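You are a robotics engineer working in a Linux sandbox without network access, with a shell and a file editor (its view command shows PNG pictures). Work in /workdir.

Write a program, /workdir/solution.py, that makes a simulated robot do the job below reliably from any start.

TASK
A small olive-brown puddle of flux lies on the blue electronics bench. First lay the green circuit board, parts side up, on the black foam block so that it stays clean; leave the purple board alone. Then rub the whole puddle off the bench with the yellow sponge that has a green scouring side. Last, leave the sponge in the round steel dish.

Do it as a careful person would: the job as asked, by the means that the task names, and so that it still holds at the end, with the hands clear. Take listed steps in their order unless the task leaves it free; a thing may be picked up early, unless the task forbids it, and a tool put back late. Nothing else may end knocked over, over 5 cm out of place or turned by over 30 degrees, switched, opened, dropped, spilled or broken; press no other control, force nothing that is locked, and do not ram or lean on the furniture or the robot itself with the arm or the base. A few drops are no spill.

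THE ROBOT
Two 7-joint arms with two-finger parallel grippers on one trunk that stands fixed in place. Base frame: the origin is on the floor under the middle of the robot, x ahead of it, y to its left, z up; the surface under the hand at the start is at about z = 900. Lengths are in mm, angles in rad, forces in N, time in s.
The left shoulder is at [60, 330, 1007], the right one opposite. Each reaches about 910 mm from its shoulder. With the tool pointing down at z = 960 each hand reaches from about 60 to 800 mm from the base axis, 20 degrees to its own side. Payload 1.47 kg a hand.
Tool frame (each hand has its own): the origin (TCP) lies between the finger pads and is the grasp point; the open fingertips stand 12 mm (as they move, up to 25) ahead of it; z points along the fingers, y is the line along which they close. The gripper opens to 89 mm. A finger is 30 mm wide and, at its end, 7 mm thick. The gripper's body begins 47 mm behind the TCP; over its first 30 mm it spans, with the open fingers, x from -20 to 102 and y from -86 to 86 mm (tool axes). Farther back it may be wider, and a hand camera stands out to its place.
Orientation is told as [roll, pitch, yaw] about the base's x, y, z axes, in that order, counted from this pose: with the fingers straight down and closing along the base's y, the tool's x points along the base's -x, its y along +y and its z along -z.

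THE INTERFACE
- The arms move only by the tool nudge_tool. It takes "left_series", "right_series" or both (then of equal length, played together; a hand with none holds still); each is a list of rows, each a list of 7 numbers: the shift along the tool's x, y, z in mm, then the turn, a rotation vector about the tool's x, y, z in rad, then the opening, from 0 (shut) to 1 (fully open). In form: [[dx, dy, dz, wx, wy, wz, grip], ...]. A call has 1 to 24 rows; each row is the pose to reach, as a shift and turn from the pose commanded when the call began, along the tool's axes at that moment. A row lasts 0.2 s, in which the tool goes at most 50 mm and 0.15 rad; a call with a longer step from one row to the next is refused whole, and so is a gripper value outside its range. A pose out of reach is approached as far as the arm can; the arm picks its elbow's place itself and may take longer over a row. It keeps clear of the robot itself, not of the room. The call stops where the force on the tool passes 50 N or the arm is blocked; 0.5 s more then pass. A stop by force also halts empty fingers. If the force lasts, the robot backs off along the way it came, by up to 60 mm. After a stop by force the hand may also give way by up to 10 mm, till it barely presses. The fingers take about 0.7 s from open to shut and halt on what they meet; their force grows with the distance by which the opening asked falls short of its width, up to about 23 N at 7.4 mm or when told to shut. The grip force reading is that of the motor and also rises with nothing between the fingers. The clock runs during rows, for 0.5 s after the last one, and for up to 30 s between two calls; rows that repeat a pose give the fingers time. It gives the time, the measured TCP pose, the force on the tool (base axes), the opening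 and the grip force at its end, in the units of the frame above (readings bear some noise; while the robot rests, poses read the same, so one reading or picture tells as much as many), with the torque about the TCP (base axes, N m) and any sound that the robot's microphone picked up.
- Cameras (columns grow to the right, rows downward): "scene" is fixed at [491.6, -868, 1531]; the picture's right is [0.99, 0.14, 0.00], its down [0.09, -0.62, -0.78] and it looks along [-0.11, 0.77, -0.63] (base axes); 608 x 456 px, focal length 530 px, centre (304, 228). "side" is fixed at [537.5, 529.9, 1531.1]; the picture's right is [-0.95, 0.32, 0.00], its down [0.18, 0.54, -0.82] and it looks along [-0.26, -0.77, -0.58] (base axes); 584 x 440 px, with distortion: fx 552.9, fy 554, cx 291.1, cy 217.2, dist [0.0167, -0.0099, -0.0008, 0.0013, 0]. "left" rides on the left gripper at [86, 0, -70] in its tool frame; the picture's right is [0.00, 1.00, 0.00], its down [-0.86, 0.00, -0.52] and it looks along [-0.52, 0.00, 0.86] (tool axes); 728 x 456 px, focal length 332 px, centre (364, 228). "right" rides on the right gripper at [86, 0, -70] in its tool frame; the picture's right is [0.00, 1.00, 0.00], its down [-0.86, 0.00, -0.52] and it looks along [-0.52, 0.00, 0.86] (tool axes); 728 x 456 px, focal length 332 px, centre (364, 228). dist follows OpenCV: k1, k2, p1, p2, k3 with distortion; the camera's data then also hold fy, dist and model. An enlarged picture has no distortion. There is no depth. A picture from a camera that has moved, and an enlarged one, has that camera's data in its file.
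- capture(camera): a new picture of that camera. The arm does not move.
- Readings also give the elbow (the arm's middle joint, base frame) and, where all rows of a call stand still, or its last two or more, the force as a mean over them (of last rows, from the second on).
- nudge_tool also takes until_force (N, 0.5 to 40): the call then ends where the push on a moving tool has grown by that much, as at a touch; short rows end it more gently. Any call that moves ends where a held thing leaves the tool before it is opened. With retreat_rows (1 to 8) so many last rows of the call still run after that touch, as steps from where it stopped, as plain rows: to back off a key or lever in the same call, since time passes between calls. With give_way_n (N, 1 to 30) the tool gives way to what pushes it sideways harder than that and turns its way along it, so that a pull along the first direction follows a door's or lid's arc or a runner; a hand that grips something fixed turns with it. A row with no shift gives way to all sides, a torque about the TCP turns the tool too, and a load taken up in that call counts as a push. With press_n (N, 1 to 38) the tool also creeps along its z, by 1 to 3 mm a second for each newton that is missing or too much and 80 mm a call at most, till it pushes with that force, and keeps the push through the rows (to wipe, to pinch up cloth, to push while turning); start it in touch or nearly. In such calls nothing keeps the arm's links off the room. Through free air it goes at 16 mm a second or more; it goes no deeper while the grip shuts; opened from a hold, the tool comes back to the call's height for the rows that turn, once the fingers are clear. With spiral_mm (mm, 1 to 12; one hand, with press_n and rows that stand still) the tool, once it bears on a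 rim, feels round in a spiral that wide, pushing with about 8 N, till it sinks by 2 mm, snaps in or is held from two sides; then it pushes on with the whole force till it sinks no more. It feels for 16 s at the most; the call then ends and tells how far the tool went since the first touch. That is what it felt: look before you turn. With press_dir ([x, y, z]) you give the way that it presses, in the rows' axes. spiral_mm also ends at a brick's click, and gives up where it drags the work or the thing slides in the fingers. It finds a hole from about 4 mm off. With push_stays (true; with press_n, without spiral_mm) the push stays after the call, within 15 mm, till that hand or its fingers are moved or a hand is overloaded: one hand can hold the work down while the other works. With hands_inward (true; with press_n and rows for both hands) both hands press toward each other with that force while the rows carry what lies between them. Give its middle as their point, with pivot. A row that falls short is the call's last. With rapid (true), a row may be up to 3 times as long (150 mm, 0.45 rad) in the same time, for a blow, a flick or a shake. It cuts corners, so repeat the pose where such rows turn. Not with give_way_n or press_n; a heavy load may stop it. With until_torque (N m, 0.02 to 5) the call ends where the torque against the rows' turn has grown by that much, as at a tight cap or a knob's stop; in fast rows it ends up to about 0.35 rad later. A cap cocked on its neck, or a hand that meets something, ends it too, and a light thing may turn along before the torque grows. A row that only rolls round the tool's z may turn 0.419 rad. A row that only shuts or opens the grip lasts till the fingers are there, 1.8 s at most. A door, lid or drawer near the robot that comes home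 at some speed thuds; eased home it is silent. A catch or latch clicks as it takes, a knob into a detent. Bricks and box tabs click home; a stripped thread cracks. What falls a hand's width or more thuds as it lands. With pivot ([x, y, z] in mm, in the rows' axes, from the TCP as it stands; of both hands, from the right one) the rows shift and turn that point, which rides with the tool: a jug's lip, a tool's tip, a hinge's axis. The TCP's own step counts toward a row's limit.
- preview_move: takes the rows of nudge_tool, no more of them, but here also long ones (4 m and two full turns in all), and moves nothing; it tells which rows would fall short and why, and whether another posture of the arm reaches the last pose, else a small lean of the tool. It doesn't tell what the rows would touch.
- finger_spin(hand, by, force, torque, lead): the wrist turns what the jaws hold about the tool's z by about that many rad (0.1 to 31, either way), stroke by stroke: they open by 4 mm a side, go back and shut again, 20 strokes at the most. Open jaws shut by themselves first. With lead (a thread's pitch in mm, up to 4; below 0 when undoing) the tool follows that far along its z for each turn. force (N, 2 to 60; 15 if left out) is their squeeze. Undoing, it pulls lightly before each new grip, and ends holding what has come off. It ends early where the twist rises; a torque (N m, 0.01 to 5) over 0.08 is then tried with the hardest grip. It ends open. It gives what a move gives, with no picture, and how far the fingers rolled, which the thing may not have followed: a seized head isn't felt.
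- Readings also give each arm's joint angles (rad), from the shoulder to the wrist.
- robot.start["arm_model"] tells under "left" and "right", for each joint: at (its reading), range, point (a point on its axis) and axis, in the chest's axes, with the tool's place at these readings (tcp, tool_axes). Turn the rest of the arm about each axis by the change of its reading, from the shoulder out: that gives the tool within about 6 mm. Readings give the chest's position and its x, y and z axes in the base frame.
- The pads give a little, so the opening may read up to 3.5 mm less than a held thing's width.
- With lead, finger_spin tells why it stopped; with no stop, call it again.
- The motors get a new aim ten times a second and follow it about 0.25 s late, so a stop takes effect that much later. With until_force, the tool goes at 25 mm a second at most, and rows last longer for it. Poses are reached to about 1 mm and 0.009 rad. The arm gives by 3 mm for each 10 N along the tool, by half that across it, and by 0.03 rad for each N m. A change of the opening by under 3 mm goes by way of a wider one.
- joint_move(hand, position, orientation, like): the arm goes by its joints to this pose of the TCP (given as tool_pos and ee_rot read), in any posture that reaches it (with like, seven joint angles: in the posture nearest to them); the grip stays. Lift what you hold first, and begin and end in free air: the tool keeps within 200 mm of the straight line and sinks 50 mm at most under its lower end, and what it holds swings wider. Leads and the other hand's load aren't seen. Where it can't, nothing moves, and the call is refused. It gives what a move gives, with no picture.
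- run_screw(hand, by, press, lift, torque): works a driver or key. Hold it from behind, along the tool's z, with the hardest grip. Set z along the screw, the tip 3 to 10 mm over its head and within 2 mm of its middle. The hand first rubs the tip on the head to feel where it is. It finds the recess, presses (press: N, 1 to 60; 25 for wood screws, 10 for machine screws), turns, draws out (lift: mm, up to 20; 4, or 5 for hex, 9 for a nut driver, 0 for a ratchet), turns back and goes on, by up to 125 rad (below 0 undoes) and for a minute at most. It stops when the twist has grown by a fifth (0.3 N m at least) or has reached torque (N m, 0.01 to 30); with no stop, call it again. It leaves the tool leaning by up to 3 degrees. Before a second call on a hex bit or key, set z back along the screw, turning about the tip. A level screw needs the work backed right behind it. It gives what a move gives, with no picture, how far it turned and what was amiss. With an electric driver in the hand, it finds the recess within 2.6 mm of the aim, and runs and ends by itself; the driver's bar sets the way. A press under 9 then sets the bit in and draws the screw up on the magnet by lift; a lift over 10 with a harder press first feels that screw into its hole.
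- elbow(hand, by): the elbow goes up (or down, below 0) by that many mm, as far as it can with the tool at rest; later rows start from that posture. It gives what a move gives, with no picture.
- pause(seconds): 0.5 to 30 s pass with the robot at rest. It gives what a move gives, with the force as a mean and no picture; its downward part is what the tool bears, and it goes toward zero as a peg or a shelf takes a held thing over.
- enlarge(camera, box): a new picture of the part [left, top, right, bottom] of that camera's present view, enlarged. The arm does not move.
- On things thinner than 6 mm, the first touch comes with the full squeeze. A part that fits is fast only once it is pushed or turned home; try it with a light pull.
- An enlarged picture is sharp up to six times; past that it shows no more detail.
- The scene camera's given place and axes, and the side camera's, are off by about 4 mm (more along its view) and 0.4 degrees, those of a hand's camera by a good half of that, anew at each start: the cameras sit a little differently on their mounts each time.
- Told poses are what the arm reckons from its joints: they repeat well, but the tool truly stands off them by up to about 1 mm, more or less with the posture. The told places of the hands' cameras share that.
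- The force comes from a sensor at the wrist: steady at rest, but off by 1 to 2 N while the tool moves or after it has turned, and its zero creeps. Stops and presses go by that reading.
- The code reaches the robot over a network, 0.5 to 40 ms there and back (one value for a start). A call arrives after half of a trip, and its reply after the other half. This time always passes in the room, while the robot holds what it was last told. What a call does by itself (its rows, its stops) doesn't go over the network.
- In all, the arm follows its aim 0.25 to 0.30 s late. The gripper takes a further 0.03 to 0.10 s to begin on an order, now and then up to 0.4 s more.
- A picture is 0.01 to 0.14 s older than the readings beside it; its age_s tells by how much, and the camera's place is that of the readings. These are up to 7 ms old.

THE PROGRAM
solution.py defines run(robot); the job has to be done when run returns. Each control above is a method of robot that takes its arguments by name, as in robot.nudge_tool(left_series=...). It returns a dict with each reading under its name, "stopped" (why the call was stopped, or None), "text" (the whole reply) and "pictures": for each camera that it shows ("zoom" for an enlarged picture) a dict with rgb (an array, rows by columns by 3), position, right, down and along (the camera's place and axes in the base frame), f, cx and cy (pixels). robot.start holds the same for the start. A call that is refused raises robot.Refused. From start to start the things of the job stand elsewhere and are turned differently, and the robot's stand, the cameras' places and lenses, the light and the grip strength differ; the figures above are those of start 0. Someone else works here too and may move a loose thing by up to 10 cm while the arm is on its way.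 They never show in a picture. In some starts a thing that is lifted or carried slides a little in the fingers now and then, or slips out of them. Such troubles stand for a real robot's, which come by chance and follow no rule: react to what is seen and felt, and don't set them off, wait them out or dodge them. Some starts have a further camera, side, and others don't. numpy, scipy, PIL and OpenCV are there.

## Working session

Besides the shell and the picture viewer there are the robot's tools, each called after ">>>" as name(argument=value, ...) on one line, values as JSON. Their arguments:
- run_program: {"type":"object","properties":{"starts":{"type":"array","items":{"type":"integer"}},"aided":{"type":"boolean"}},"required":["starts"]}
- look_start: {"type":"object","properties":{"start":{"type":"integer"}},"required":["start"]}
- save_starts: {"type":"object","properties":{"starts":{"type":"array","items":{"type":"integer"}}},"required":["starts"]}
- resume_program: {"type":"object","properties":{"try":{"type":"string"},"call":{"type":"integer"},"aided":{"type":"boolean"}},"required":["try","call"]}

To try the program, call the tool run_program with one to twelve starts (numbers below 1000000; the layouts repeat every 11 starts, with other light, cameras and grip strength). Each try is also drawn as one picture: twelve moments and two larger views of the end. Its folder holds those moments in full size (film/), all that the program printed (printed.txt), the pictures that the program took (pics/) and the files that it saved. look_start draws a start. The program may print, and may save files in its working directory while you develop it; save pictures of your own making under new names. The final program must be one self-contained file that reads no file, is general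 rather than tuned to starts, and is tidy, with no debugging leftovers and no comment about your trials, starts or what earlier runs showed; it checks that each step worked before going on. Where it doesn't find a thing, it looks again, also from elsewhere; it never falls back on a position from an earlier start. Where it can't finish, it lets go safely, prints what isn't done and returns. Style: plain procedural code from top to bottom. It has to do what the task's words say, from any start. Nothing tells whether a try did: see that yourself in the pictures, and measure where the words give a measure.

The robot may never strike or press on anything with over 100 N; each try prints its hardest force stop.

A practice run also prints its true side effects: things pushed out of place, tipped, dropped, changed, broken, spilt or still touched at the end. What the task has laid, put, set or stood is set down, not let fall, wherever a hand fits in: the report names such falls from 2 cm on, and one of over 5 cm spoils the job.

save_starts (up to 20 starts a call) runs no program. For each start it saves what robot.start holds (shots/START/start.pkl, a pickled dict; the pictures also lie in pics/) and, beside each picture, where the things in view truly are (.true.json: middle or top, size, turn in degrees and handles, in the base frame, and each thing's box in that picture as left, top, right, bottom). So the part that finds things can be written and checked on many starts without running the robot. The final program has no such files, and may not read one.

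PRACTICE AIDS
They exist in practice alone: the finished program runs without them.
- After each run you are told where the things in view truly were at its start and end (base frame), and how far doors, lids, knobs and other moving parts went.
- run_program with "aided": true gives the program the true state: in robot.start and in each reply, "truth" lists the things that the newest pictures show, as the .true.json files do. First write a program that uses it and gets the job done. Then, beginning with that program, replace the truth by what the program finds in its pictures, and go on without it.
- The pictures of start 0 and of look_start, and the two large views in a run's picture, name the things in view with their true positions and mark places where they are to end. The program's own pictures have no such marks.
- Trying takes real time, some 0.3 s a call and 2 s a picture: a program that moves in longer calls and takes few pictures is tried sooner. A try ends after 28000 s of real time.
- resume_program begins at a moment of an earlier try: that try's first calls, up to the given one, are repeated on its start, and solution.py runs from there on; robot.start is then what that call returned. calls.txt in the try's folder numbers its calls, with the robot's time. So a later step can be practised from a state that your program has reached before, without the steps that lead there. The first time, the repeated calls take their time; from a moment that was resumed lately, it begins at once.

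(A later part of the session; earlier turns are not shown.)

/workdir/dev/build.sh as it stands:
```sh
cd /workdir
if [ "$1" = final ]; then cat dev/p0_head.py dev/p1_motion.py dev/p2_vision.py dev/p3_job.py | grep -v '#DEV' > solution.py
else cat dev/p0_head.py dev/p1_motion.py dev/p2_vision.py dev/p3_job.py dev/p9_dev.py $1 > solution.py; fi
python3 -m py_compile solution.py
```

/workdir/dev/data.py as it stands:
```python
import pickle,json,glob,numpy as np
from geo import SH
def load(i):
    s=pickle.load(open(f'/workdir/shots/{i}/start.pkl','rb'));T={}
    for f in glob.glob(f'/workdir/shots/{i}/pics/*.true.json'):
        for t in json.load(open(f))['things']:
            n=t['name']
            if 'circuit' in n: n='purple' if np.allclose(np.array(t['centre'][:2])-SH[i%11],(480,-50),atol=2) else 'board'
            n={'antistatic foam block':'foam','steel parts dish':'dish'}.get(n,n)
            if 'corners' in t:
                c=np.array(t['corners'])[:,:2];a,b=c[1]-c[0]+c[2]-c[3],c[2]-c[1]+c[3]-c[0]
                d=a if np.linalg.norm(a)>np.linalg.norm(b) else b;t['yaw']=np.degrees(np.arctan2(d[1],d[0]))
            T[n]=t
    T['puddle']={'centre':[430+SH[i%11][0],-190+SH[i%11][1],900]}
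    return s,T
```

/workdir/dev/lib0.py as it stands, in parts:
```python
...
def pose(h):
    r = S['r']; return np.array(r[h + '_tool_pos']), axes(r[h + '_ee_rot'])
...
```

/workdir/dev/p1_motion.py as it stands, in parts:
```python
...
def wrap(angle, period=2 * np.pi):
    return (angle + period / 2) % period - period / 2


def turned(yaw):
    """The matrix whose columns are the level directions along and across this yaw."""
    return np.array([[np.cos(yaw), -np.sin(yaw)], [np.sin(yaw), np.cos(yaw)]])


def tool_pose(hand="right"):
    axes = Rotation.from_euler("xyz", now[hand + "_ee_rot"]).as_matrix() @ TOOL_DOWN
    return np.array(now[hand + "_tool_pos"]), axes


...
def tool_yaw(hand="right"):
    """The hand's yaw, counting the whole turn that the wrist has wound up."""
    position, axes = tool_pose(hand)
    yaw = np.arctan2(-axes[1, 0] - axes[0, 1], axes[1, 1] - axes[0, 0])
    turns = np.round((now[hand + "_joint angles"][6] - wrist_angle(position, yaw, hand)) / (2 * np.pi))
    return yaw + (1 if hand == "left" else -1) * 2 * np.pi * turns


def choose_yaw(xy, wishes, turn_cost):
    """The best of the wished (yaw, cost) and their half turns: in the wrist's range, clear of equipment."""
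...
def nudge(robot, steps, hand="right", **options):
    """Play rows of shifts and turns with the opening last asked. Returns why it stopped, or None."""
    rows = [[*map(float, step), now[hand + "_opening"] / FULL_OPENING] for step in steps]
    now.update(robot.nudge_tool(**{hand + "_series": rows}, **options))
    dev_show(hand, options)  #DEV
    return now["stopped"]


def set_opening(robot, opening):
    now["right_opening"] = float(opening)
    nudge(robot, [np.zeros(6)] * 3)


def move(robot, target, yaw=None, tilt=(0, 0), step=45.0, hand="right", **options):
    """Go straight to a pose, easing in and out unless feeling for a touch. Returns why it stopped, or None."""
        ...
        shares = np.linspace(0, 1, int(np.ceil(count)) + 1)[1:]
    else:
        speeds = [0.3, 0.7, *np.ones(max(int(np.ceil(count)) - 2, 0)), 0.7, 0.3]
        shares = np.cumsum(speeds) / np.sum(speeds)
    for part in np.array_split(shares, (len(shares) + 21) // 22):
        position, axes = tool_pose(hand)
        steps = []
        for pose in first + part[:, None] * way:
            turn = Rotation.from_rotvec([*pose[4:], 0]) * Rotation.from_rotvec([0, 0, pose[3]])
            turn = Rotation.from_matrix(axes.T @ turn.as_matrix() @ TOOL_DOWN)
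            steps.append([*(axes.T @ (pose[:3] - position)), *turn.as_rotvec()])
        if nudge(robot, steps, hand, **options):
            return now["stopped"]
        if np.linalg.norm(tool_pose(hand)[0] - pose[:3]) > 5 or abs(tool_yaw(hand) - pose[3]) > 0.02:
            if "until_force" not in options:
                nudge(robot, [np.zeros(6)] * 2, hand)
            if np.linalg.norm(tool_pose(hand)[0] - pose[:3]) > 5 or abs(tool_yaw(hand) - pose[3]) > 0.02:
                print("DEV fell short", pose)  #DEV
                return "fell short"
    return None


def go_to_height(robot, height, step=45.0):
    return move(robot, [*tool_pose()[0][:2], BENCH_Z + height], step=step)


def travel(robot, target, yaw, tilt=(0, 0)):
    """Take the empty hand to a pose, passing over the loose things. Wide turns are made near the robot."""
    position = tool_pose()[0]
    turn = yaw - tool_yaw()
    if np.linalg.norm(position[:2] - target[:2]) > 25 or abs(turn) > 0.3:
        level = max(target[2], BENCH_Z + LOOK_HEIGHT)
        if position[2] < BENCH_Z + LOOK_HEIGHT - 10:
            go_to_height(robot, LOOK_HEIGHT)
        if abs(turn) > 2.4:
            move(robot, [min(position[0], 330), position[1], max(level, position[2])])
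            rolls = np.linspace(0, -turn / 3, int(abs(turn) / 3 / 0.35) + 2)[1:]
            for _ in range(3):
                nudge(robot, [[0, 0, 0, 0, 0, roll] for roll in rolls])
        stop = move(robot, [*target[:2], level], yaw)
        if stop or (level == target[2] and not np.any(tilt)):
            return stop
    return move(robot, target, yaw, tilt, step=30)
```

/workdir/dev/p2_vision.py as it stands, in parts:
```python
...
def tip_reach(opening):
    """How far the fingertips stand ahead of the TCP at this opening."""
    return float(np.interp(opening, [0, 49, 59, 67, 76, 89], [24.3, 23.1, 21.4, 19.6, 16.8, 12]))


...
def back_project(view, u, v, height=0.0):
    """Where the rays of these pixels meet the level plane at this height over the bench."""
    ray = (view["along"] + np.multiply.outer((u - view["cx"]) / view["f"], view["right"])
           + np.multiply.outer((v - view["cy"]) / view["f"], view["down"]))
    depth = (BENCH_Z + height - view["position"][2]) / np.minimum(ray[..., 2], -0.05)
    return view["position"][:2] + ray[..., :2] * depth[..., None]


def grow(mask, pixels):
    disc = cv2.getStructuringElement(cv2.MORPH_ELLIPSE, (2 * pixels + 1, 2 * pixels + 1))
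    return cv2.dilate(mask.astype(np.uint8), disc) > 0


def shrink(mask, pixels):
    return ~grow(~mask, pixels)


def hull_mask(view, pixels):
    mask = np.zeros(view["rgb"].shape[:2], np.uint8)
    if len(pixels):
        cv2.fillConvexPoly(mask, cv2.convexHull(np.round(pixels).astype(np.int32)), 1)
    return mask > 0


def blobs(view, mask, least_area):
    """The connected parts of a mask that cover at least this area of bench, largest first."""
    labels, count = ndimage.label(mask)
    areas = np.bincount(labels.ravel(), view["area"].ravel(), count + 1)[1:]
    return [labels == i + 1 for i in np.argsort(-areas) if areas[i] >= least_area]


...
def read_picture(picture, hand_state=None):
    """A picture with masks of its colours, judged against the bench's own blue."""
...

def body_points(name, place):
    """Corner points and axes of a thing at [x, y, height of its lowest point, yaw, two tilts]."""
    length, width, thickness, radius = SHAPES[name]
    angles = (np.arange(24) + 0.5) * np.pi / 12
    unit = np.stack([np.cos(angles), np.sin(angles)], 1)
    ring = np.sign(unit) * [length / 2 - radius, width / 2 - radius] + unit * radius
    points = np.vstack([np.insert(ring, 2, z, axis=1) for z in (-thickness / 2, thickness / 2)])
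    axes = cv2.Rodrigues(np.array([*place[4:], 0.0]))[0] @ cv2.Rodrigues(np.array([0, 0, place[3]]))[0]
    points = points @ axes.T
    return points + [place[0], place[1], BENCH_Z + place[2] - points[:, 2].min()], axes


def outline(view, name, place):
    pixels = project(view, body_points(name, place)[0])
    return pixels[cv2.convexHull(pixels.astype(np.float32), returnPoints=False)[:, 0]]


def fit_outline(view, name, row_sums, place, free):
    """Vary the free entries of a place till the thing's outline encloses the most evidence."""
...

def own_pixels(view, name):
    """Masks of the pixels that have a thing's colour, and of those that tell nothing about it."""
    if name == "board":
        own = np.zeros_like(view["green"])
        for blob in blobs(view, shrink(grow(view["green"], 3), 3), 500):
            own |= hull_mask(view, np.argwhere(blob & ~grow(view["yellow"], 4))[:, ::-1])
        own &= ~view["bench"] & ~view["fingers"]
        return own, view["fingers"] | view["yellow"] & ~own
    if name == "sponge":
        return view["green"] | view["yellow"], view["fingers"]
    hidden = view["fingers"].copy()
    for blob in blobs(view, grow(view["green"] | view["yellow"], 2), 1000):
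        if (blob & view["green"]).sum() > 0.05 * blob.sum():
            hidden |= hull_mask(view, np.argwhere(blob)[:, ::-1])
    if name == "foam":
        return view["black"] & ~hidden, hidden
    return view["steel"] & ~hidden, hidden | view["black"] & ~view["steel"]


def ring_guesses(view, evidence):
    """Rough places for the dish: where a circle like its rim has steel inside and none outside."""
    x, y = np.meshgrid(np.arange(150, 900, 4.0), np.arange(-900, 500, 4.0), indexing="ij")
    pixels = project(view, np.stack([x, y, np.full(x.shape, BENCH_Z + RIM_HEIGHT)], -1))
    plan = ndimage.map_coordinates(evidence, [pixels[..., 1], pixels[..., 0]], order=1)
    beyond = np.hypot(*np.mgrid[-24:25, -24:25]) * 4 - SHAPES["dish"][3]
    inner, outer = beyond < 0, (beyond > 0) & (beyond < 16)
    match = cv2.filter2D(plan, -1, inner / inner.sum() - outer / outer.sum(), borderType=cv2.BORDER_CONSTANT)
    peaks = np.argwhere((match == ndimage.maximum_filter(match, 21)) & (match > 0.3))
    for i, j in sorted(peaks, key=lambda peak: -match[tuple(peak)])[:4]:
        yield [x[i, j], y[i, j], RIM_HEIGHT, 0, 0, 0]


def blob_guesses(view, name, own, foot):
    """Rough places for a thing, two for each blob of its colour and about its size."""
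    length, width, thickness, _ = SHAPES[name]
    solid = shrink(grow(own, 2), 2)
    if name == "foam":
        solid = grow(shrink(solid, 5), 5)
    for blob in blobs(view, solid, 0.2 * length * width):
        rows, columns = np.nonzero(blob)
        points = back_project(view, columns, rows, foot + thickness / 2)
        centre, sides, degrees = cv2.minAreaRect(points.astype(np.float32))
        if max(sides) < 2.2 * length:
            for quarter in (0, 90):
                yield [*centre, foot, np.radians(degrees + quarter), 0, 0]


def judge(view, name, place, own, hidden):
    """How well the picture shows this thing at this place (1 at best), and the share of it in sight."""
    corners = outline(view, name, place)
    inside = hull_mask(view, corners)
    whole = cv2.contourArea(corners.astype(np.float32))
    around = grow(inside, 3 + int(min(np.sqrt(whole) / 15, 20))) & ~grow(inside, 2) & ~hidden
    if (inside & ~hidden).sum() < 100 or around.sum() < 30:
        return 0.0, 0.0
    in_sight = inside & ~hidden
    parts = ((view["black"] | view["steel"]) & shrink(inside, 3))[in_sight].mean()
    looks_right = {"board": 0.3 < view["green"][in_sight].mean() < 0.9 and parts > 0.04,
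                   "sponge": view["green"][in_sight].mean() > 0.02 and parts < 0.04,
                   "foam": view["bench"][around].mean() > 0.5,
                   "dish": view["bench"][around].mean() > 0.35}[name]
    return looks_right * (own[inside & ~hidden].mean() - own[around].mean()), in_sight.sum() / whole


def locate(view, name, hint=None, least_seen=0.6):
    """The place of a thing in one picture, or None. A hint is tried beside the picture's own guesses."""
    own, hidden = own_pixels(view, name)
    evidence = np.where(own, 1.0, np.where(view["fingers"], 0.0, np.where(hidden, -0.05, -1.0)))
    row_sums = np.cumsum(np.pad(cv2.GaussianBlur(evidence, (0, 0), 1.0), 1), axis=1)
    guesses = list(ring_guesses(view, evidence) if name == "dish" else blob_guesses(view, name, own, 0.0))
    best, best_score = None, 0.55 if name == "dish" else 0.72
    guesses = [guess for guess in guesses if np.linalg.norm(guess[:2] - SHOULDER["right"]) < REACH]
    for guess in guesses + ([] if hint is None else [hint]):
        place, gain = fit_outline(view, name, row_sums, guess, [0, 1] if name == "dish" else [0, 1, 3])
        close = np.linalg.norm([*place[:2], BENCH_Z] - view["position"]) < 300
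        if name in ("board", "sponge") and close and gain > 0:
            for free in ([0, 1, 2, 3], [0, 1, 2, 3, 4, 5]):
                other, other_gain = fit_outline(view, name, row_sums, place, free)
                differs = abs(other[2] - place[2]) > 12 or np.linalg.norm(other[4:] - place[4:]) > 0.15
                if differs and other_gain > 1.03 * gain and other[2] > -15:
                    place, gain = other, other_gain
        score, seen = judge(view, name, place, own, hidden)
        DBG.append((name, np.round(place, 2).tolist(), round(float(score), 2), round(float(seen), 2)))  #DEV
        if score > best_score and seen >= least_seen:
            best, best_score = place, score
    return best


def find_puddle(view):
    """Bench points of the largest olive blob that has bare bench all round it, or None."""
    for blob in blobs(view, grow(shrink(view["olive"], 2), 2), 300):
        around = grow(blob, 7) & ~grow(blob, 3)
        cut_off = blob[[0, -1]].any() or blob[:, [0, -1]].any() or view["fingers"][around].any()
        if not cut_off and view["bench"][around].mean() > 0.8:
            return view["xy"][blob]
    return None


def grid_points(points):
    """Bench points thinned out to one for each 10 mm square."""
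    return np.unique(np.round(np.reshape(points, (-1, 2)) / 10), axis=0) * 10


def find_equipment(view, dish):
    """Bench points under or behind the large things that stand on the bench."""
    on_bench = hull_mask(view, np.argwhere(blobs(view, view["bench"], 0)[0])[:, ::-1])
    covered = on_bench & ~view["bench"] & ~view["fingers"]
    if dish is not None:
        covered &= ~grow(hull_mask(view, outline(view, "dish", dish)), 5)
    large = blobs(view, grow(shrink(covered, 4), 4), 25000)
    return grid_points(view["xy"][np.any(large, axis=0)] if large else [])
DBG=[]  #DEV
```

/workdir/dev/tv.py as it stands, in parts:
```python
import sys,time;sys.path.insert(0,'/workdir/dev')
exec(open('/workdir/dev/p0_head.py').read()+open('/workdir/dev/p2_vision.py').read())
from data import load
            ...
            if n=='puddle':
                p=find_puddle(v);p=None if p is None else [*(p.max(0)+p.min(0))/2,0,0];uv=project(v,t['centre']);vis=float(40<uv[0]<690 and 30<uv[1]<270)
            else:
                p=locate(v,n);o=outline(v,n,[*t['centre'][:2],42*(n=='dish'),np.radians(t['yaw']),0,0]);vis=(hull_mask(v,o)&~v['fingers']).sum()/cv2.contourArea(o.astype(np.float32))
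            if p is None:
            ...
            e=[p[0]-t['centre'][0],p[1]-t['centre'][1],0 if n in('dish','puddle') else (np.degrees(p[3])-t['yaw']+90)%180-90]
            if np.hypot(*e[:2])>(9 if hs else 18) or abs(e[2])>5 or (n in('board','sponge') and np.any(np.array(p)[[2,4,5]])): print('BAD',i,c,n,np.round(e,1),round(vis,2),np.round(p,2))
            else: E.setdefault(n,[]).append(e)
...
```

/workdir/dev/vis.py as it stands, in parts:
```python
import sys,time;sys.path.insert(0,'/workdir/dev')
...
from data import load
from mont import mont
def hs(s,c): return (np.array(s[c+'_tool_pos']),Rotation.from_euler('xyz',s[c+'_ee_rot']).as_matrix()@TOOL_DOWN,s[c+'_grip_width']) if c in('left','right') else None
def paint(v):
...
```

View /workdir/dev/m.png

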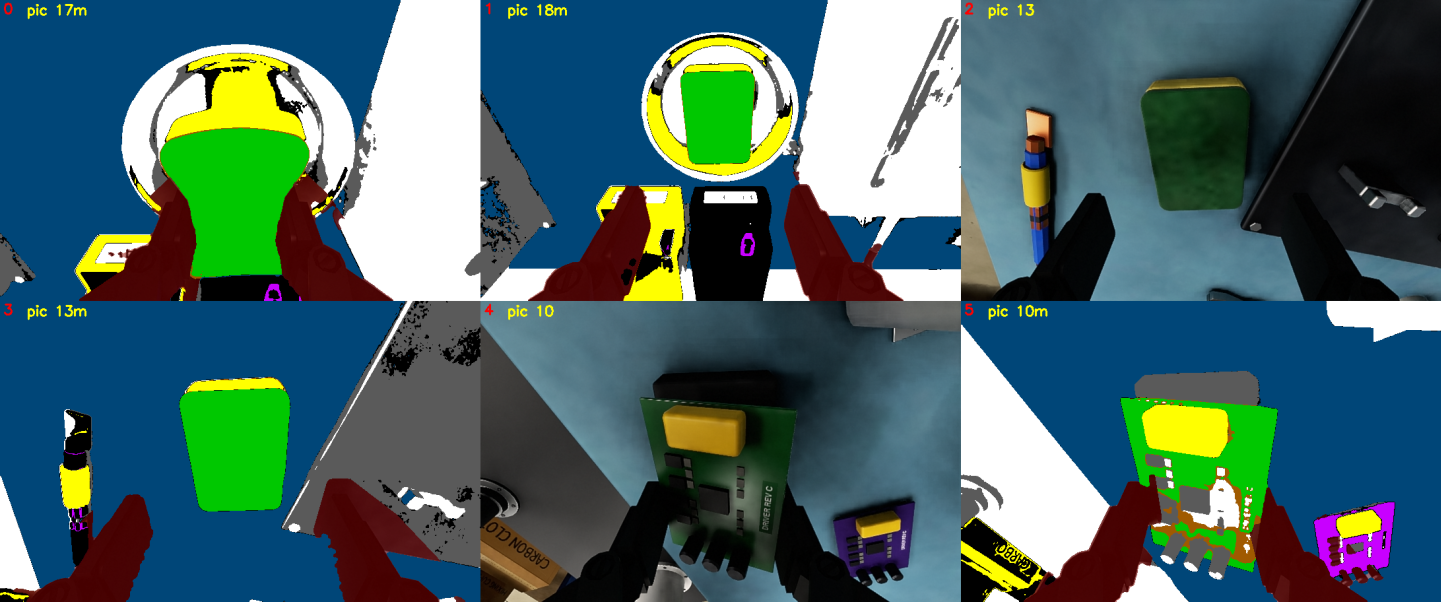

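```bash
cd /workdir; cat > dev/p0_head.py <<'E'
"""Lay the green board on the foam, rub the flux off the bench, leave the sponge in the dish.

The right hand does the work and finds things with its own camera; the left one stands aside.
Lengths are in mm, angles in rad, forces in N, all in the base frame. Heights count from the bench.
A thing's place is [x, y, height, yaw, tilt about x, tilt about y] of the middle of its top face.
"""
import cv2
import numpy as np
from scipy import ndimage
from scipy.optimize import minimize
from scipy.spatial.transform import Rotation

BENCH_Z = 900.0
BENCH_RGB = np.array([90.0, 140.0, 175.0])   # pictures are balanced to give the bench this colour

# Length, width, thickness and corner radius of the part by which each thing is recognised:
# the bare board, the whole foam block, the sponge's green layer and the dish's rim.
SHAPES = {"board": (90.5, 60.5, 1.6, 0.5), "foam": (88, 58, 22, 2),
          "sponge": (91, 61, 6, 7), "dish": (149, 149, 0, 74.5)}
HEIGHTS = {"board": 1.6, "foam": 22.0, "sponge": 32.0, "dish": 42.0}
CONNECTOR_OFFSET = 37.0                      # from the board's middle to a grip on its yellow connector
CONNECTOR_WIDTH = 30.0

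FULL_OPENING = 89.0
TOOL_DOWN = np.diag([-1.0, 1.0, -1.0])
SHOULDER = {"left": np.array([60.0, 330.0]), "right": np.array([60.0, -330.0])}
REACH = 760.0                                # things are sought within this distance of the shoulder
TRAVEL_HEIGHT = 140.0
SURVEY_HEIGHT = 280.0
SURVEY_SPOTS = [(290, -120), (290, -430), (380, -250), (290, 60), (270, -650)]

SPONGE_SQUEEZE = 40.0                        # opening asked for while holding the sponge
RUB_FORCE = 6.0

now = {}      # the robot's latest readings, and the opening last asked of each hand
known = {}    # where things were last seen
grasp = {}    # how the held thing sits in the hand, and where it was taken from
E
python3 - <<'E'
s=open('dev/p2_vision.py').read()
a=s.index('def body_points');b=s.index('def outline')
s=s[:a]+'''def body_axes(place):
    return cv2.Rodrigues(np.array([*place[4:], 0.0]))[0] @ cv2.Rodrigues(np.array([0.0, 0.0, place[3]]))[0]


def body_points(name, place):
    length, width, thickness, radius = SHAPES[name]
    angles = (np.arange(24) + 0.5) * np.pi / 12
    unit = np.stack([np.cos(angles), np.sin(angles)], 1)
    ring = np.sign(unit) * [length / 2 - radius, width / 2 - radius] + unit * radius
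    points = np.vstack([np.insert(ring, 2, z, axis=1) for z in (-thickness, 0)])
    return points @ body_axes(place).T + [place[0], place[1], BENCH_Z + place[2]]


'''+s[b:]
a=s.index('def own_pixels');b=s.index('def ring_guesses')
s=s[:a]+'''def own_pixels(view, name):
    """Masks of the pixels that look like a thing, and of those that tell nothing about it."""
    green, yellow, fingers = view["green"], view["yellow"], view["fingers"]
    if name == "sponge":
        return green, fingers
    if name == "dish":
        hidden = fingers | grow(green | yellow, 2) | (view["black"] | (view["warmth"] > 0)) & ~view["steel"]
        return view["steel"] & ~hidden, hidden
    board = np.zeros_like(green)
    for blob in blobs(view, shrink(grow(green | shrink(view["olive"], 1), 3), 3), 500):
        if green[blob].mean() > 0.15:
            board |= hull_mask(view, np.argwhere(blob & ~grow(yellow, 4))[:, ::-1])
    board &= ~view["bench"] & ~fingers
    if name == "board":
        return board, fingers | yellow & ~board
    hidden = fingers | grow(board | yellow, 2)
    return view["black"] & ~hidden, hidden


'''+s[b:]
s=s.replace('RIM_HEIGHT','HEIGHTS["dish"]')
s=s.replace('def blob_guesses(view, name, own, foot):','def blob_guesses(view, name, own, height):').replace('foot + thickness / 2','height - thickness / 2').replace('[*centre, foot,','[*centre, height,')
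a=s.index('def judge');b=s.index('def find_puddle')
s=s[:a]+'''def judge(view, name, place, own, hidden):
    """How well the picture shows this thing at this place (1 at best), and the share of it in sight."""
    corners = outline(view, name, place)
    whole = cv2.contourArea(corners.astype(np.float32))
    inside = hull_mask(view, corners)
    core = shrink(inside, 3) & ~hidden
    around = grow(inside, 3 + int(min(np.sqrt(whole) / 15, 20))) & ~grow(inside, 2) & ~hidden
    if core.sum() < 100 or around.sum() < 30:
        return 0.0, 0.0
    if name in ("board", "sponge"):
        has_parts = view["green"][core].mean() < 0.94
        looks_right = has_parts == (name == "board")
    else:
        looks_right = view["bench"][around].mean() > 0.4
    return looks_right * (own[inside & ~hidden].mean() - own[around].mean()), (inside & ~hidden).sum() / whole


def locate(view, name, hint=None, least_seen=0.6, may_lean=False):
    """The place of a thing in one picture, or None. With a hint, it is sought near that place only."""
    own, hidden = own_pixels(view, name)
    evidence = np.where(own, 1.0, np.where(hidden, -0.02, -1.0))
    row_sums = np.cumsum(np.pad(cv2.GaussianBlur(evidence, (0, 0), 1.0), 1), axis=1)
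    if name == "dish":
        guesses = ring_guesses(view, evidence)
    else:
        guesses = blob_guesses(view, name, own, HEIGHTS[name] if hint is None else hint[2])
    guesses = [guess for guess in guesses if np.linalg.norm(guess[:2] - SHOULDER["right"]) < REACH]
    if hint is not None:
        guesses = [hint] + [guess for guess in guesses if np.linalg.norm(guess[:2] - hint[:2]) < 170]

    best, best_score = None, 0.55 if name == "dish" else 0.72
    for guess in guesses:
        place, gain = fit_outline(view, name, row_sums, guess, [0, 1] if name == "dish" else [0, 1, 3])
        if may_lean and gain > 0:
            for free in ([0, 1, 2, 3], [0, 1, 2, 3, 4, 5]):
                other, other_gain = fit_outline(view, name, row_sums, place, free)
                differs = abs(other[2] - place[2]) > 9 or np.linalg.norm(other[4:] - place[4:]) > 0.15
                if differs and other_gain > 1.025 * gain and other[2] > HEIGHTS[name] - 5:
                    place, gain = other, other_gain
        score, seen = judge(view, name, place, own, hidden)
        DBG.append((name, np.round(place, 2).tolist(), round(float(score), 2), round(float(seen), 2)))  #DEV
        if score > best_score + 0.01 and seen >= least_seen:
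            best, best_score = place, score
    return best


'''+s[b:]
open('dev/p2_vision.py','w').write(s)
s=open('dev/p1_motion.py').read().replace('LOOK_HEIGHT','TRAVEL_HEIGHT').replace('print("DEV fell short", pose)','dev_log("fell short", pose.round(2).tolist())')
s=s.replace('''            turn = Rotation.from_rotvec([*pose[4:], 0]) * Rotation.from_rotvec([0, 0, pose[3]])
            turn = Rotation.from_matrix(axes.T @ turn.as_matrix() @ TOOL_DOWN)
''','''            turn = Rotation.from_matrix(axes.T @ body_axes(pose) @ TOOL_DOWN)
''')
open('dev/p1_motion.py','w').write(s)
E
cat > dev/p3_job.py <<'E'


# ---------------------------------------------------------------- looking for things

def look(robot):
    picture = robot.capture(camera="right")["pictures"]["right"]
    dev_save(picture, (*tool_pose(), now["right_grip_width"]))  #DEV
    return read_picture(picture, (*tool_pose(), now["right_grip_width"]))


def take_note(view):
    """Note from a wide picture what has to be kept clear of, and whatever wasn't known yet."""
    for name in HEIGHTS:
        if known[name] is None:
            known[name] = locate(view, name, least_seen=0.75)
    puddle = find_puddle(view)
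    if len(puddle) > len(known["puddle"]):
        known["puddle"] = puddle
    for blob in blobs(view, shrink(grow(view["purple"], 4), 4), 1500)[:1]:
        known["purple"] = grid_points(np.vstack([known["purple"], view["xy"][blob]]))
    known["equipment"] = grid_points(np.vstack([known["equipment"], find_equipment(view, known["dish"])]))


def survey(robot, spot):
    """Look over the bench, about straight ahead, from high above a spot."""
    now["right_opening"] = FULL_OPENING
    yaw = choose_yaw(spot, [(wish, 2 * abs(wish)) for wish in np.arange(-1.2, 1.3, 0.2)], 0.02)
    travel(robot, np.array([*spot, BENCH_Z + SURVEY_HEIGHT]), yaw)
    view = look(robot)
    take_note(view)
    return view


def lying_flat(name, xy, yaw):
    return np.array([*xy[:2], HEIGHTS[name], yaw, 0, 0])


def find(robot, name):
    """Look for a thing with the empty hand: where it was last seen, then all over the bench."""
    last = lying_flat(name, known[name], known[name][3])
    now["right_opening"] = FULL_OPENING
    travel(robot, np.array([*last[:2], BENCH_Z + TRAVEL_HEIGHT + 20]), choose_yaw(last, [(tool_yaw(), 0)], 0.1))
    view = look(robot)
    place = locate(view, name, last, 0.35, may_lean=name in ("board", "sponge"))
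    spots = sorted(SURVEY_SPOTS, key=lambda spot: np.linalg.norm(spot - last[:2]))
    while place is None and spots:
        view = survey(robot, spots.pop(0))
        place = locate(view, name)
    if place is None:
        raise RuntimeError(f"the {name} is nowhere to be seen")
    known[name] = place
    return view


def get_bearings(robot):
    """Put the left hand aside and look until everything of the job has been seen."""
    start_views = [read_picture(robot.start["pictures"][hand], (*tool_pose(hand), now[hand + "_grip_width"]))
                   for hand in SHOULDER]
    move(robot, [300, tool_pose("left")[0][1] + 60, BENCH_Z + 300], hand="left")
    move(robot, [260, 420, BENCH_Z + 300], tool_yaw("left") + 0.9, hand="left")
    for spot in SURVEY_SPOTS:
        survey(robot, spot)
        while start_views:
            take_note(start_views.pop())
        missing = [name for name in (*HEIGHTS, "puddle") if known[name] is None or not len(known[name])]
        if not missing:
            return
    raise RuntimeError("nowhere to be seen: " + ", ".join(missing))


# ---------------------------------------------------------------- picking up

def holding():
    """Whether something keeps the fingers from closing as far as they were told."""
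    return now["right_grip_width"] > now["right_opening"] + 0.8 and now["right_grip_force"] > 3


def hover_over(robot, name):
    """Bring the open hand close over a thing, until a picture shows it lying right below."""
    for _ in range(8):
        place = known[name]
        now["right_opening"] = FULL_OPENING
        z = max(body_points(name, place)[:, 2].max() + 55, BENCH_Z + 75)
        travel(robot, np.array([*place[:2], z]), choose_yaw(place, [(place[3], 0)], 0.03))
        view = look(robot)
        place = locate(view, name, lying_flat(name, place, place[3]), 0.3, may_lean=True)
        if place is None:
            find(robot, name)
            continue
        place[3] = tool_yaw() + wrap(place[3] - tool_yaw(), np.pi)
        known[name] = place
        if np.linalg.norm(place[:2] - tool_pose()[0][:2]) < 15 and abs(place[3] - tool_yaw()) < 0.15:
            return place, view
    raise RuntimeError(f"the hand can't get over the {name}")


def finger_room(view, name, place, opening):
    """The shift along a thing at which the fingers land on the barest bench, and the area in their way."""
    on_bench = hull_mask(view, np.argwhere(shrink(view["bench"], 3))[:, ::-1])
    itself = grow(hull_mask(view, outline(view, name, place)) | view["yellow"], 6)
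    in_way = shrink(on_bench & ~view["bench"] & ~view["fingers"] & ~itself, 2)
    along, across = ((view["xy"][in_way] - place[:2]) @ turned(place[3])).T
    options = []
    for shift in (0, -8, 8, -16, 16):
        under = (np.abs(along - shift) < 17) & (np.abs(across) > 30) & (np.abs(across) < opening / 2 + 10)
        area = view["area"][in_way][under].sum()
        options.append((area + 4 * abs(shift), shift, area))
    dev_log("room", np.round(options)[:, 2].tolist())  #DEV
    return min(options)[1:]


def reach_down(robot, place, shift, above, opening):
    """Come down square on a thing's top, shifted along it, feeling the way. Returns how far it stopped short."""
    tilt = place[4:] * min(1, 0.55 / max(np.linalg.norm(place[4:]), 0.01))
    up = body_axes([*place[:4], *tilt])[:, 2]
    target = place[:3] + [0, 0, BENCH_Z] + shift * body_axes(place)[:, 0] + above * up
    grasp.update(offset=np.array([-shift, 0.0]), twist=0.0, spot=target[:2], opening=opening)
    now["right_opening"] = float(opening)
    move(robot, target + 32 * up, place[3], tilt, step=25)
    move(robot, target, place[3], tilt, step=4, until_force=4)
    return (tool_pose()[0] - target) @ up


def pinch_board_edges(robot, place, shift):
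    """Pinch the board's long edges with the fingertips resting on the bench."""
    if reach_down(robot, place, shift, tip_reach(73) + 5, 73) > 8:
        return False
    under_bench = [*grasp["spot"], BENCH_Z + tip_reach(73) - 8]
    move(robot, under_bench, place[3], step=1.2, until_force=3)
    if tool_pose()[0][2] > BENCH_Z + tip_reach(73) + 2.5:
        set_opening(robot, 66)                  # a finger may be resting on a neighbour
        move(robot, under_bench, place[3], step=1.2, until_force=4)
    else:
        nudge(robot, [[0, 0, -1.5, 0, 0, 0]])   # the fingertips advance as they close
    set_opening(robot, 50)
    grasp["z"] = tool_pose()[0][2]
    return holding() and 55 < now["right_grip_width"] < 64


def pinch_connector(robot, place, view):
    """Take a leaning, raised or hemmed-in board by its yellow connector."""
    rows, columns = np.nonzero(view["yellow"] & hull_mask(view, outline(view, "board", place)))
    if not len(rows):
        return False
    along, _ = (back_project(view, columns, rows, place[2] + 10).mean(axis=0) - place[:2]) @ turned(place[3])
    lowest = body_points("board", place)[:, 2].min() - BENCH_Z
    place = place - [0, 0, lowest - (HEIGHTS["foam"] if lowest > 13 else 0), 0, 0, 0]
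    above = tip_reach(CONNECTOR_WIDTH) + 5
    short = reach_down(robot, place, np.sign(along) * CONNECTOR_OFFSET, above, CONNECTOR_WIDTH + 18)
    if short > 8:
        return False
    set_opening(robot, CONNECTOR_WIDTH - 12)
    grasp["z"] = BENCH_Z + HEIGHTS["board"] + above + short
    return holding()


def grip_board(robot, place, view):
    shift, in_way = finger_room(view, "board", place, 73)
    flat = place[2] == HEIGHTS["board"] and not np.any(place[4:])
    if flat and in_way < 50 and not grasp.pop("edges_failed", False):
        grasp["edges_failed"] = not pinch_board_edges(robot, place, shift)
        return not grasp["edges_failed"]
    return pinch_connector(robot, place, view)


def grip_sponge(robot, place, view):
    """Squeeze the sponge across its width, with the fingertips well above its underside."""
    shift, _ = finger_room(view, "sponge", place, 76)
    short = reach_down(robot, place, shift, -1, 76)
    if short > 10:
        return False
    set_opening(robot, SPONGE_SQUEEZE)
    grasp["z"] = BENCH_Z + HEIGHTS["sponge"] + 5 + short   # it bulges as it is squeezed
    return holding()


def pick_up(robot, name, clearance):
    """Grasp a thing and lift its underside to this height. Returns whether it came along."""
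    place, view = hover_over(robot, name)
    gripped = (grip_board if name == "board" else grip_sponge)(robot, place, view)
    return gripped and lift_to(robot, clearance)


# ---------------------------------------------------------------- carrying and setting down

def lift_to(robot, clearance):
    """Bring the held thing's underside to this height. Returns whether it is still held."""
    return not move(robot, [*tool_pose()[0][:2], grasp["z"] + clearance], step=12) and holding()


def carry(robot, goal, yaw, keep_off):
    """Carry the held thing level to a spot, round the given bench points. Returns whether it got there."""
    start, z = tool_pose()[0][:2], tool_pose()[0][2]
    goal = goal - turned(yaw) @ grasp["offset"]
    routes = []
    for share in np.mgrid[0:1:5j, 0:1:5j].reshape(2, -1).T:
        via = start + (goal - start) * share
        route = np.vstack([np.linspace(start, via, 12), np.linspace(via, goal, 12)])
        lengths = np.linalg.norm(np.diff(route, axis=0), axis=1)
        gaps = np.linalg.norm(route[1:, None] - keep_off, axis=2).min(axis=1, initial=60)
        routes.append((lengths @ (1 + (60 - gaps) / 20), lengths[:11].sum() / max(lengths.sum(), 1), *via))
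    cost, progress, *via = min(routes)
    if cost < routes[0][0] - 10:
        if move(robot, [*via, z], tool_yaw() + progress * (yaw - tool_yaw()), step=25) or not holding():
            return False
    return not move(robot, [*goal, z], yaw, step=25) and holding()


def check_seat(view, name):
    """Note from a picture how the held thing sits in the hand, as it may have slid."""
    position, yaw = tool_pose()[0], tool_yaw()
    expected = lying_flat(name, position[:2] + turned(yaw) @ grasp["offset"], yaw + grasp["twist"])
    expected[2] += position[2] - grasp["z"]
    place = locate(view, name, expected, 0.4, may_lean=name == "board")
    if place is not None and np.linalg.norm(place[:2] - expected[:2]) < 45:
        grasp.update(offset=(place[:2] - position[:2]) @ turned(yaw), twist=wrap(place[3] - yaw, np.pi))
    return lying_flat(name, position[:2] + turned(yaw) @ grasp["offset"], yaw + grasp["twist"])


def lower_onto(robot, height):
    """Lower the held thing onto something of about this height. Returns the height at which it bore."""
    x, y, z = tool_pose()[0]
    if not move(robot, [x, y, min(grasp["z"] + height + 7, z)], step=4, until_force=3.5):
        move(robot, [x, y, grasp["z"] + height - 16], step=1.5, until_force=3)
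    return tool_pose()[0][2] - grasp["z"]


def let_go(robot):
    """Open the fingers just clear of the thing, draw them back and rise."""
    set_opening(robot, max(grasp["opening"], now["right_opening"]))
    nudge(robot, [[0, 0, -back, 0, 0, 0] for back in (6, 16, 30)])
    go_to_height(robot, TRAVEL_HEIGHT + 20)


def start_over(robot, name):
    """Put back a thing that is still held, empty the hand and look for the thing anew."""
    if holding() and tool_pose()[0][2] > grasp["z"] + 12:
        carry(robot, grasp["spot"] + turned(tool_yaw()) @ grasp["offset"], tool_yaw(), known["purple"])
        if holding():
            lower_onto(robot, 0)
    known[name] = lying_flat(name, tool_pose()[0][:2] + turned(tool_yaw()) @ grasp["offset"], tool_yaw())
    let_go(robot)
    return find(robot, name)


# ---------------------------------------------------------------- step 1: the board

def set_board_on_foam(robot):
    """Carry the held board over the foam, line the two up by sight and lower it till it bears."""
    for _ in range(5):
        foam = known["foam"]
        aligned = foam[3] - grasp["twist"]
        yaw = choose_yaw(foam, [(aligned, 0), (aligned + np.pi / 2, 4)], 0.1)
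        if not carry(robot, foam[:2], yaw, np.vstack([known["puddle"], known["purple"]])):
            return False
        view = look(robot)
        board = check_seat(view, "board")
        seen = locate(view, "foam", foam, 0.1)
        if seen is None and view["bench"][hull_mask(view, outline(view, "foam", foam))].mean() > 0.08:
            known["foam_in_doubt"] = True
            return False
        if seen is not None:
            if np.linalg.norm(seen[:2] - foam[:2]) < 8 and abs(wrap(seen[3] - foam[3], np.pi)) < 0.12:
                seen[3] = foam[3]   # its turn was better seen while it lay in the open
            foam = known["foam"] = seen
        if np.linalg.norm(board[:2] - foam[:2]) < 5 and abs(wrap(board[3] - foam[3], np.pi / 2)) < 0.1:
            break
    if lower_onto(robot, HEIGHTS["foam"]) > 10:
        return holding()
    known["foam_in_doubt"] = True
    if holding():
        lift_to(robot, HEIGHTS["foam"] + 18)
    return False


def board_lies_on_foam(view):
    """Whether the board lies level at the foam's height, with next to no foam showing beside it."""
    board = known["board"]
    under = [*board[:2], board[2] - HEIGHTS["board"], known["foam"][3], 0, 0]
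    covered = hull_mask(view, outline(view, "foam", under))
    near = np.linalg.norm(view["xy"] - view["xy"][covered].mean(axis=0), axis=2) < 90
    stray = blobs(view, view["black"] & ~covered, 1)
    showing = sum(view["area"][shrink(blob, 3) & near].sum() for blob in stray if (blob & grow(covered, 2)).any())
    dev_log("foam showing", round(showing))  #DEV
    return 12 < board[2] < 36 and np.linalg.norm(board[4:]) < 0.15 and showing < 700


def lay_board_on_foam(robot):
    for _ in range(8):
        if pick_up(robot, "board", HEIGHTS["foam"] + 18) and set_board_on_foam(robot):
            known["board"] = known["foam"].copy()
            let_go(robot)
            view = find(robot, "board")
        else:
            print("The board didn't get to the foam; looking for it again.")
            view = start_over(robot, "board")
        if board_lies_on_foam(view):
            return
        foam = locate(view, "foam", known["foam"], 0.3)
        if foam is not None:
            known["foam"] = foam
        if known.pop("foam_in_doubt", False) and foam is None:
            find(robot, "foam")
    raise RuntimeError("the board wouldn't stay in the hand or on the foam")


# ---------------------------------------------------------------- step 2: the puddle

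def rub_path(centre, yaw):
    """Spots for the sponge's middle, a row apart: lanes along, lanes across, then a spiral inward."""
    corners = [(0, 0)]
    corners += [(end, lane) for lane in (0, -16, 16) for end in (-30, 30, -30)]
    corners += [(lane, end) for lane in (-20, 0, 20) for end in (28, -28, 28)]
    angles = np.linspace(0, 6 * np.pi, 42)
    radii = np.interp(angles, [0, 2.5 * np.pi, 6 * np.pi], [36, 36, 0])
    corners = np.array(corners + list(zip(radii * np.sin(angles), radii * np.cos(angles))))

    neighbours = np.vstack([known["purple"], known["equipment"],
                            *(body_points(name, known[name])[:, :2] for name in ("foam", "dish"))])
    neighbours = (neighbours - centre) @ turned(yaw)
    for corner in corners:
        while np.linalg.norm(corner) > 8 and np.all(np.abs(neighbours - corner) < (52, 42), axis=1).any():
            corner *= 0.9
    legs = [np.linspace(a, b, int(np.linalg.norm(b - a) / 17) + 2)[1:] for a, b in zip(corners, corners[1:])]
    return centre + np.vstack(legs) @ turned(yaw).T


def rub(robot, centre):
    """Press the held sponge on the bench and rub round a spot. Returns whether the grip stayed good."""
    check_seat(look(robot), "sponge")
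    if np.linalg.norm(grasp["offset"]) > 22 or lower_onto(robot, 0) > 12 or not holding():
        return False
    path = rub_path(centre, tool_yaw()) - turned(tool_yaw()) @ grasp["offset"] / 2
    for part in [np.tile(tool_pose()[0][:2], (5, 1)), *np.array_split(path, (len(path) + 23) // 24)]:
        position, axes = tool_pose()
        steps = [[*(axes.T @ [*(spot - position[:2]), 0]), 0, 0, 0] for spot in part]
        stop = nudge(robot, steps, press_n=RUB_FORCE)
        fingertips = tool_pose()[0][2] - tip_reach(now["right_grip_width"])
        if stop or not holding() or fingertips < BENCH_Z + 2:
            return False
    return True


def flux_left(robot, centre):
    """Bench points round a spot that still aren't the bench's blue, or None if the sponge was lost."""
    left = []
    if not lift_to(robot, HEIGHTS["dish"] + 15):
        return None
    for ahead in (40, 90):
        if not carry(robot, centre + turned(tool_yaw()) @ [ahead, 0], tool_yaw(), known["purple"]):
            return None
        view = look(robot)
        for blob in find_smears(view, centre):
            left.extend(view["xy"][blob])
    return grid_points(left)


def wipe_puddle(robot):
    """Rub until no flux is to be seen. Ends with the sponge in the hand."""
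    middle = spot = (known["puddle"].min(axis=0) + known["puddle"].max(axis=0)) / 2
    for _ in range(8):
        left = None
        if holding() or pick_up(robot, "sponge", 28):
            yaw = choose_yaw(spot, [(wish, abs(wish)) for wish in np.arange(-1.4, 1.5, 0.2)], 0.1)
            if carry(robot, spot, yaw, known["purple"]) and rub(robot, spot):
                grasp["spot"] = middle
                left = flux_left(robot, middle)
        if left is None:
            print("The sponge isn't well in the hand; taking it again.")
            start_over(robot, "sponge")
        elif len(left):
            print("Some flux is left; rubbing again.")
            spot = (left.min(axis=0) + left.max(axis=0) + middle) / 3
        else:
            return
    raise RuntimeError("flux is still on the bench")


# ---------------------------------------------------------------- step 3: the sponge

def set_sponge_in_dish(robot):
    """Carry the held sponge over the dish, centre it by sight and lower it till it bears."""
    for _ in range(5):
        dish = known["dish"]
        yaw = choose_yaw(dish, [(wish, abs(wish)) for wish in np.arange(-1.4, 1.5, 0.2)], 0.1)
        if not carry(robot, dish[:2], yaw, known["purple"]):
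            return False
        view = look(robot)
        sponge = check_seat(view, "sponge")
        dish = locate(view, "dish", dish, 0.1)
        if dish is None:
            known["dish_in_doubt"] = True
            return False
        known["dish"] = dish
        if np.linalg.norm(sponge[:2] - dish[:2]) < 7:
            break
    if lower_onto(robot, 12) < HEIGHTS["dish"] - 12:
        return holding()
    known["dish_in_doubt"] = True
    if holding():
        lift_to(robot, HEIGHTS["dish"] + 25)
    return False


def sponge_lies_in_dish(view):
    dish, sponge = locate(view, "dish", known["dish"], 0.1), known["sponge"]
    if dish is not None:
        known["dish"] = dish
    return dish is not None and np.linalg.norm(sponge[:2] - dish[:2]) < 22 and np.linalg.norm(sponge[4:]) < 0.2


def leave_sponge_in_dish(robot):
    for _ in range(8):
        if (holding() or pick_up(robot, "sponge", HEIGHTS["dish"] + 15)) and set_sponge_in_dish(robot):
            known["sponge"] = lying_flat("sponge", known["dish"], tool_yaw())
            let_go(robot)
            view = find(robot, "sponge")
        else:
            print("The sponge didn't get into the dish; looking for it again.")
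            view = start_over(robot, "sponge")
        if sponge_lies_in_dish(view):
            return
        if known.pop("dish_in_doubt", False):
            find(robot, "dish")
    raise RuntimeError("the sponge wouldn't stay in the hand or in the dish")


# ---------------------------------------------------------------- the job

def clear_away(robot):
    """Set down whatever is still held and take the hand up and back from the work."""
    if holding():
        lower_onto(robot, 0)
        let_go(robot)
    x, y, _ = tool_pose()[0]
    travel(robot, np.array([min(x, 400), y, BENCH_Z + SURVEY_HEIGHT]), tool_yaw())


def run(robot):
    now.update(robot.start, left_opening=FULL_OPENING, right_opening=FULL_OPENING)
    known.update(dict.fromkeys(HEIGHTS), puddle=grid_points([]), purple=grid_points([]), equipment=grid_points([]))
    grasp.update(z=BENCH_Z + TRAVEL_HEIGHT)
    to_do = ["lay the green board on the foam", "rub off the puddle", "leave the sponge in the dish"]
    try:
        get_bearings(robot)
        for step in (lay_board_on_foam, wipe_puddle, leave_sponge_in_dish):
            step(robot)
            print("Done:", to_do.pop(0))
    except (RuntimeError, robot.Refused) as trouble:
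        print(f"Stopped: {trouble}. Not done: {'; '.join(to_do)}.")
    try:
        clear_away(robot)
    except robot.Refused as trouble:
        print(f"The hand couldn't be taken clear: {trouble}")
E
python3 - <<'E'
s=open('dev/p2_vision.py').read()
a=s.index('def find_puddle');b=s.index('def find_equipment')
s=s[:a]+'''def grid_points(points):
    """Bench points thinned out to one for each 10 mm square."""
    return np.unique(np.round(np.reshape(points, (-1, 2)) / 10), axis=0) * 10


def find_puddle(view):
    """Bench points of the largest olive blob that has bare bench all round it."""
    for blob in blobs(view, grow(shrink(view["olive"], 2), 2), 300):
        around = grow(blob, 7) & ~grow(blob, 3)
        cut_off = blob[[0, -1]].any() or blob[:, [0, -1]].any() or view["fingers"][around].any()
        if not cut_off and view["bench"][around].mean() > 0.8:
            return grid_points(view["xy"][blob])
    return grid_points([])


def find_smears(view, centre):
    """Blobs round a spot that are less blue than the bench and belong to no larger thing."""
    distance = np.linalg.norm(view["xy"] - centre, axis=2)
    patch = (distance < 65) & ~grow(view["fingers"], 10)
    for blob in blobs(view, ~view["bench"], 50):
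        if distance[blob].max() > 80 or (view["green"] | view["yellow"] | view["purple"])[blob].mean() > 0.2:
            patch &= ~grow(blob, 14)
    if not (patch & view["bench"]).any():
        return blobs(view, patch, 8)
    warmth = cv2.GaussianBlur(view["warmth"], (0, 0), 2.0)
    dev_log("warmth", np.round(np.percentile(warmth[patch] - np.median(warmth[patch]), [90, 99, 99.9, 100]), 3), round(view["area"][patch].sum()))  #DEV
    return blobs(view, patch & (warmth > np.median(warmth[patch & view["bench"]]) + 0.11), 8)


'''+s[b:]
open('dev/p2_vision.py','w').write(s)
E
cat > dev/p9_dev.py <<'E'


import pickle
_n = [0, 0]
def dev_log(*a):
    with open('log.txt', 'a') as f: print(*a, file=f)
def dev_show(h, o):
    r = now; _n[1] += 1
    dev_log('#%d' % _n[1], h[0], r['time'], np.round(r[h+'_tool_pos']).astype(int).tolist()[:2], r[h+'_tool_pos'][2], round(tool_yaw(h), 2), 'F', np.round(r[h+'_wrist_force']).astype(int).tolist(), 'w', r[h+'_grip_width'], round(r[h+'_grip_force']), 'q', round(r[h+'_joint angles'][6], 1), *o.values(), (r['stopped'] or '').split('): ')[-1][:24], *[l for l in r['text'].split('\n') if 'sound' in l or 'heard' in l])
def dev_save(p, hs):
    _n[0] += 1; _n[1] += 1
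    dev_log('picture', _n[0])
    pickle.dump((p, hs), open('v%02d.pkl' % _n[0], 'wb'))
    pickle.dump((known, grasp), open('k%02d.pkl' % _n[0], 'wb'))
_locate = locate
def locate(view, name, *a, **k):
    DBG.clear(); p = _locate(view, name, *a, **k)
    dev_log('  locate', name, None if p is None else [*np.round(p[:3]).astype(int).tolist(), *np.round(p[3:], 2).tolist()], sorted({d[2:] for d in DBG})[::-1][:2])
    return p
E
sed -i "s/42\*(n=='dish')/HEIGHTS[n]/; s/p=None if p is None else \[\*(p.max/p=None if not len(p) else [*(p.max/; s/\[\[2,4,5\]\]/[[4,5]]/" dev/tv.py
bash dev/build.sh; export OMP_NUM_THREADS=1; python3 dev/tv.py left,right 0 20 > /tmp/a & python3 dev/tv.py left,right 20 40 >/tmp/b; wait; cat /tmp/a /tmp/b; cd dev; python3 - <<'E'
import pickle
from vis import *
p,_,r=pickle.load(open('/workdir/runs/003_start0/b3.pkl','rb'));v=read_picture(p,hs(r,'left'))
b=locate(v,'board');print(b)
y=blobs(v,v['yellow'],100)[0];rr,cc=np.nonzero(y)
for z in (2,18): q=(back_project(v,cc,rr,z)-b[:2])@np.array([[np.cos(b[3]),-np.sin(b[3])],[np.sin(b[3]),np.cos(b[3])]]);print(z,q.min(0),q.max(0))
def V(d,n): return read_picture(*pickle.load(open(f'/workdir/runs/{d}/v{n:02d}.pkl','rb')))
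for d,ns in (('007_start1',(13,18)),('007_start0',(10,15))):
  for n in ns:
    v=V(d,n);p=locate(v,'sponge',may_lean=True)
    own,hid=own_pixels(v,'sponge');ev=np.where(own,1.,np.where(hid,0,-1.));rs=np.cumsum(np.pad(cv2.GaussianBlur(ev,(0,0),1),1),axis=1)
    q,g=fit_outline(v,'sponge',rs,p,[0,1,2,3]);print(d,n,p.round(2),q.round(2),locate(v,'dish',p*[1,1,0,0,0,0]+[0,0,42,0,0,0],0.1),DBG[-1][2:])
v=V('007_start1',14);DBG.clear();print(locate(v,'sponge',np.array([383.6,-240,56,-.2,0,0]),0.4),DBG)
E
```

```text
Traceback (most recent call last):
Traceback (most recent call last):
  File "/workdir/dev/tv.py", line 17, in <module>
    p=locate(v,n);o=outline(v,n,[*t['centre'][:2],HEIGHTS[n],np.radians(t['yaw']),0,0]);vis=(hull_mask(v,o)&~v['fingers']).sum()/cv2.contourArea(o.astype(np.float32))
  File "/workdir/dev/tv.py", line 17, in <module>
    p=locate(v,n);o=outline(v,n,[*t['centre'][:2],HEIGHTS[n],np.radians(t['yaw']),0,0]);vis=(hull_mask(v,o)&~v['fingers']).sum()/cv2.contourArea(o.astype(np.float32))
  File "<string>", line 253, in locate
  File "<string>", line 253, in locate
  File "<string>", line 168, in fit_outline
  File "<string>", line 168, in fit_outline
  File "<string>", line 158, in loss
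  File "<string>", line 158, in loss
  File "<string>", line 145, in outline
  File "<string>", line 145, in outline
cv2.error: OpenCV(4.12.0) /io/opencv/modules/imgproc/src/convhull.cpp:143: error: (-215:Assertion failed) total >= 0 && (depth == CV_32F || depth == CV_32S) in function 'convexHull'

cv2.error: OpenCV(4.12.0) /io/opencv/modules/imgproc/src/convhull.cpp:143: error: (-215:Assertion failed) total >= 0 && (depth == CV_32F || depth == CV_32S) in function 'convexHull'

Traceback (most recent call last):
  File "<stdin>", line 4, in <module>
  File "<string>", line 253, in locate
  File "<string>", line 168, in fit_outline
  File "<string>", line 158, in loss
  File "<string>", line 145, in outline
cv2.error: OpenCV(4.12.0) /io/opencv/modules/imgproc/src/convhull.cpp:143: error: (-215:Assertion failed) total >= 0 && (depth == CV_32F || depth == CV_32S) in function 'convexHull'
```

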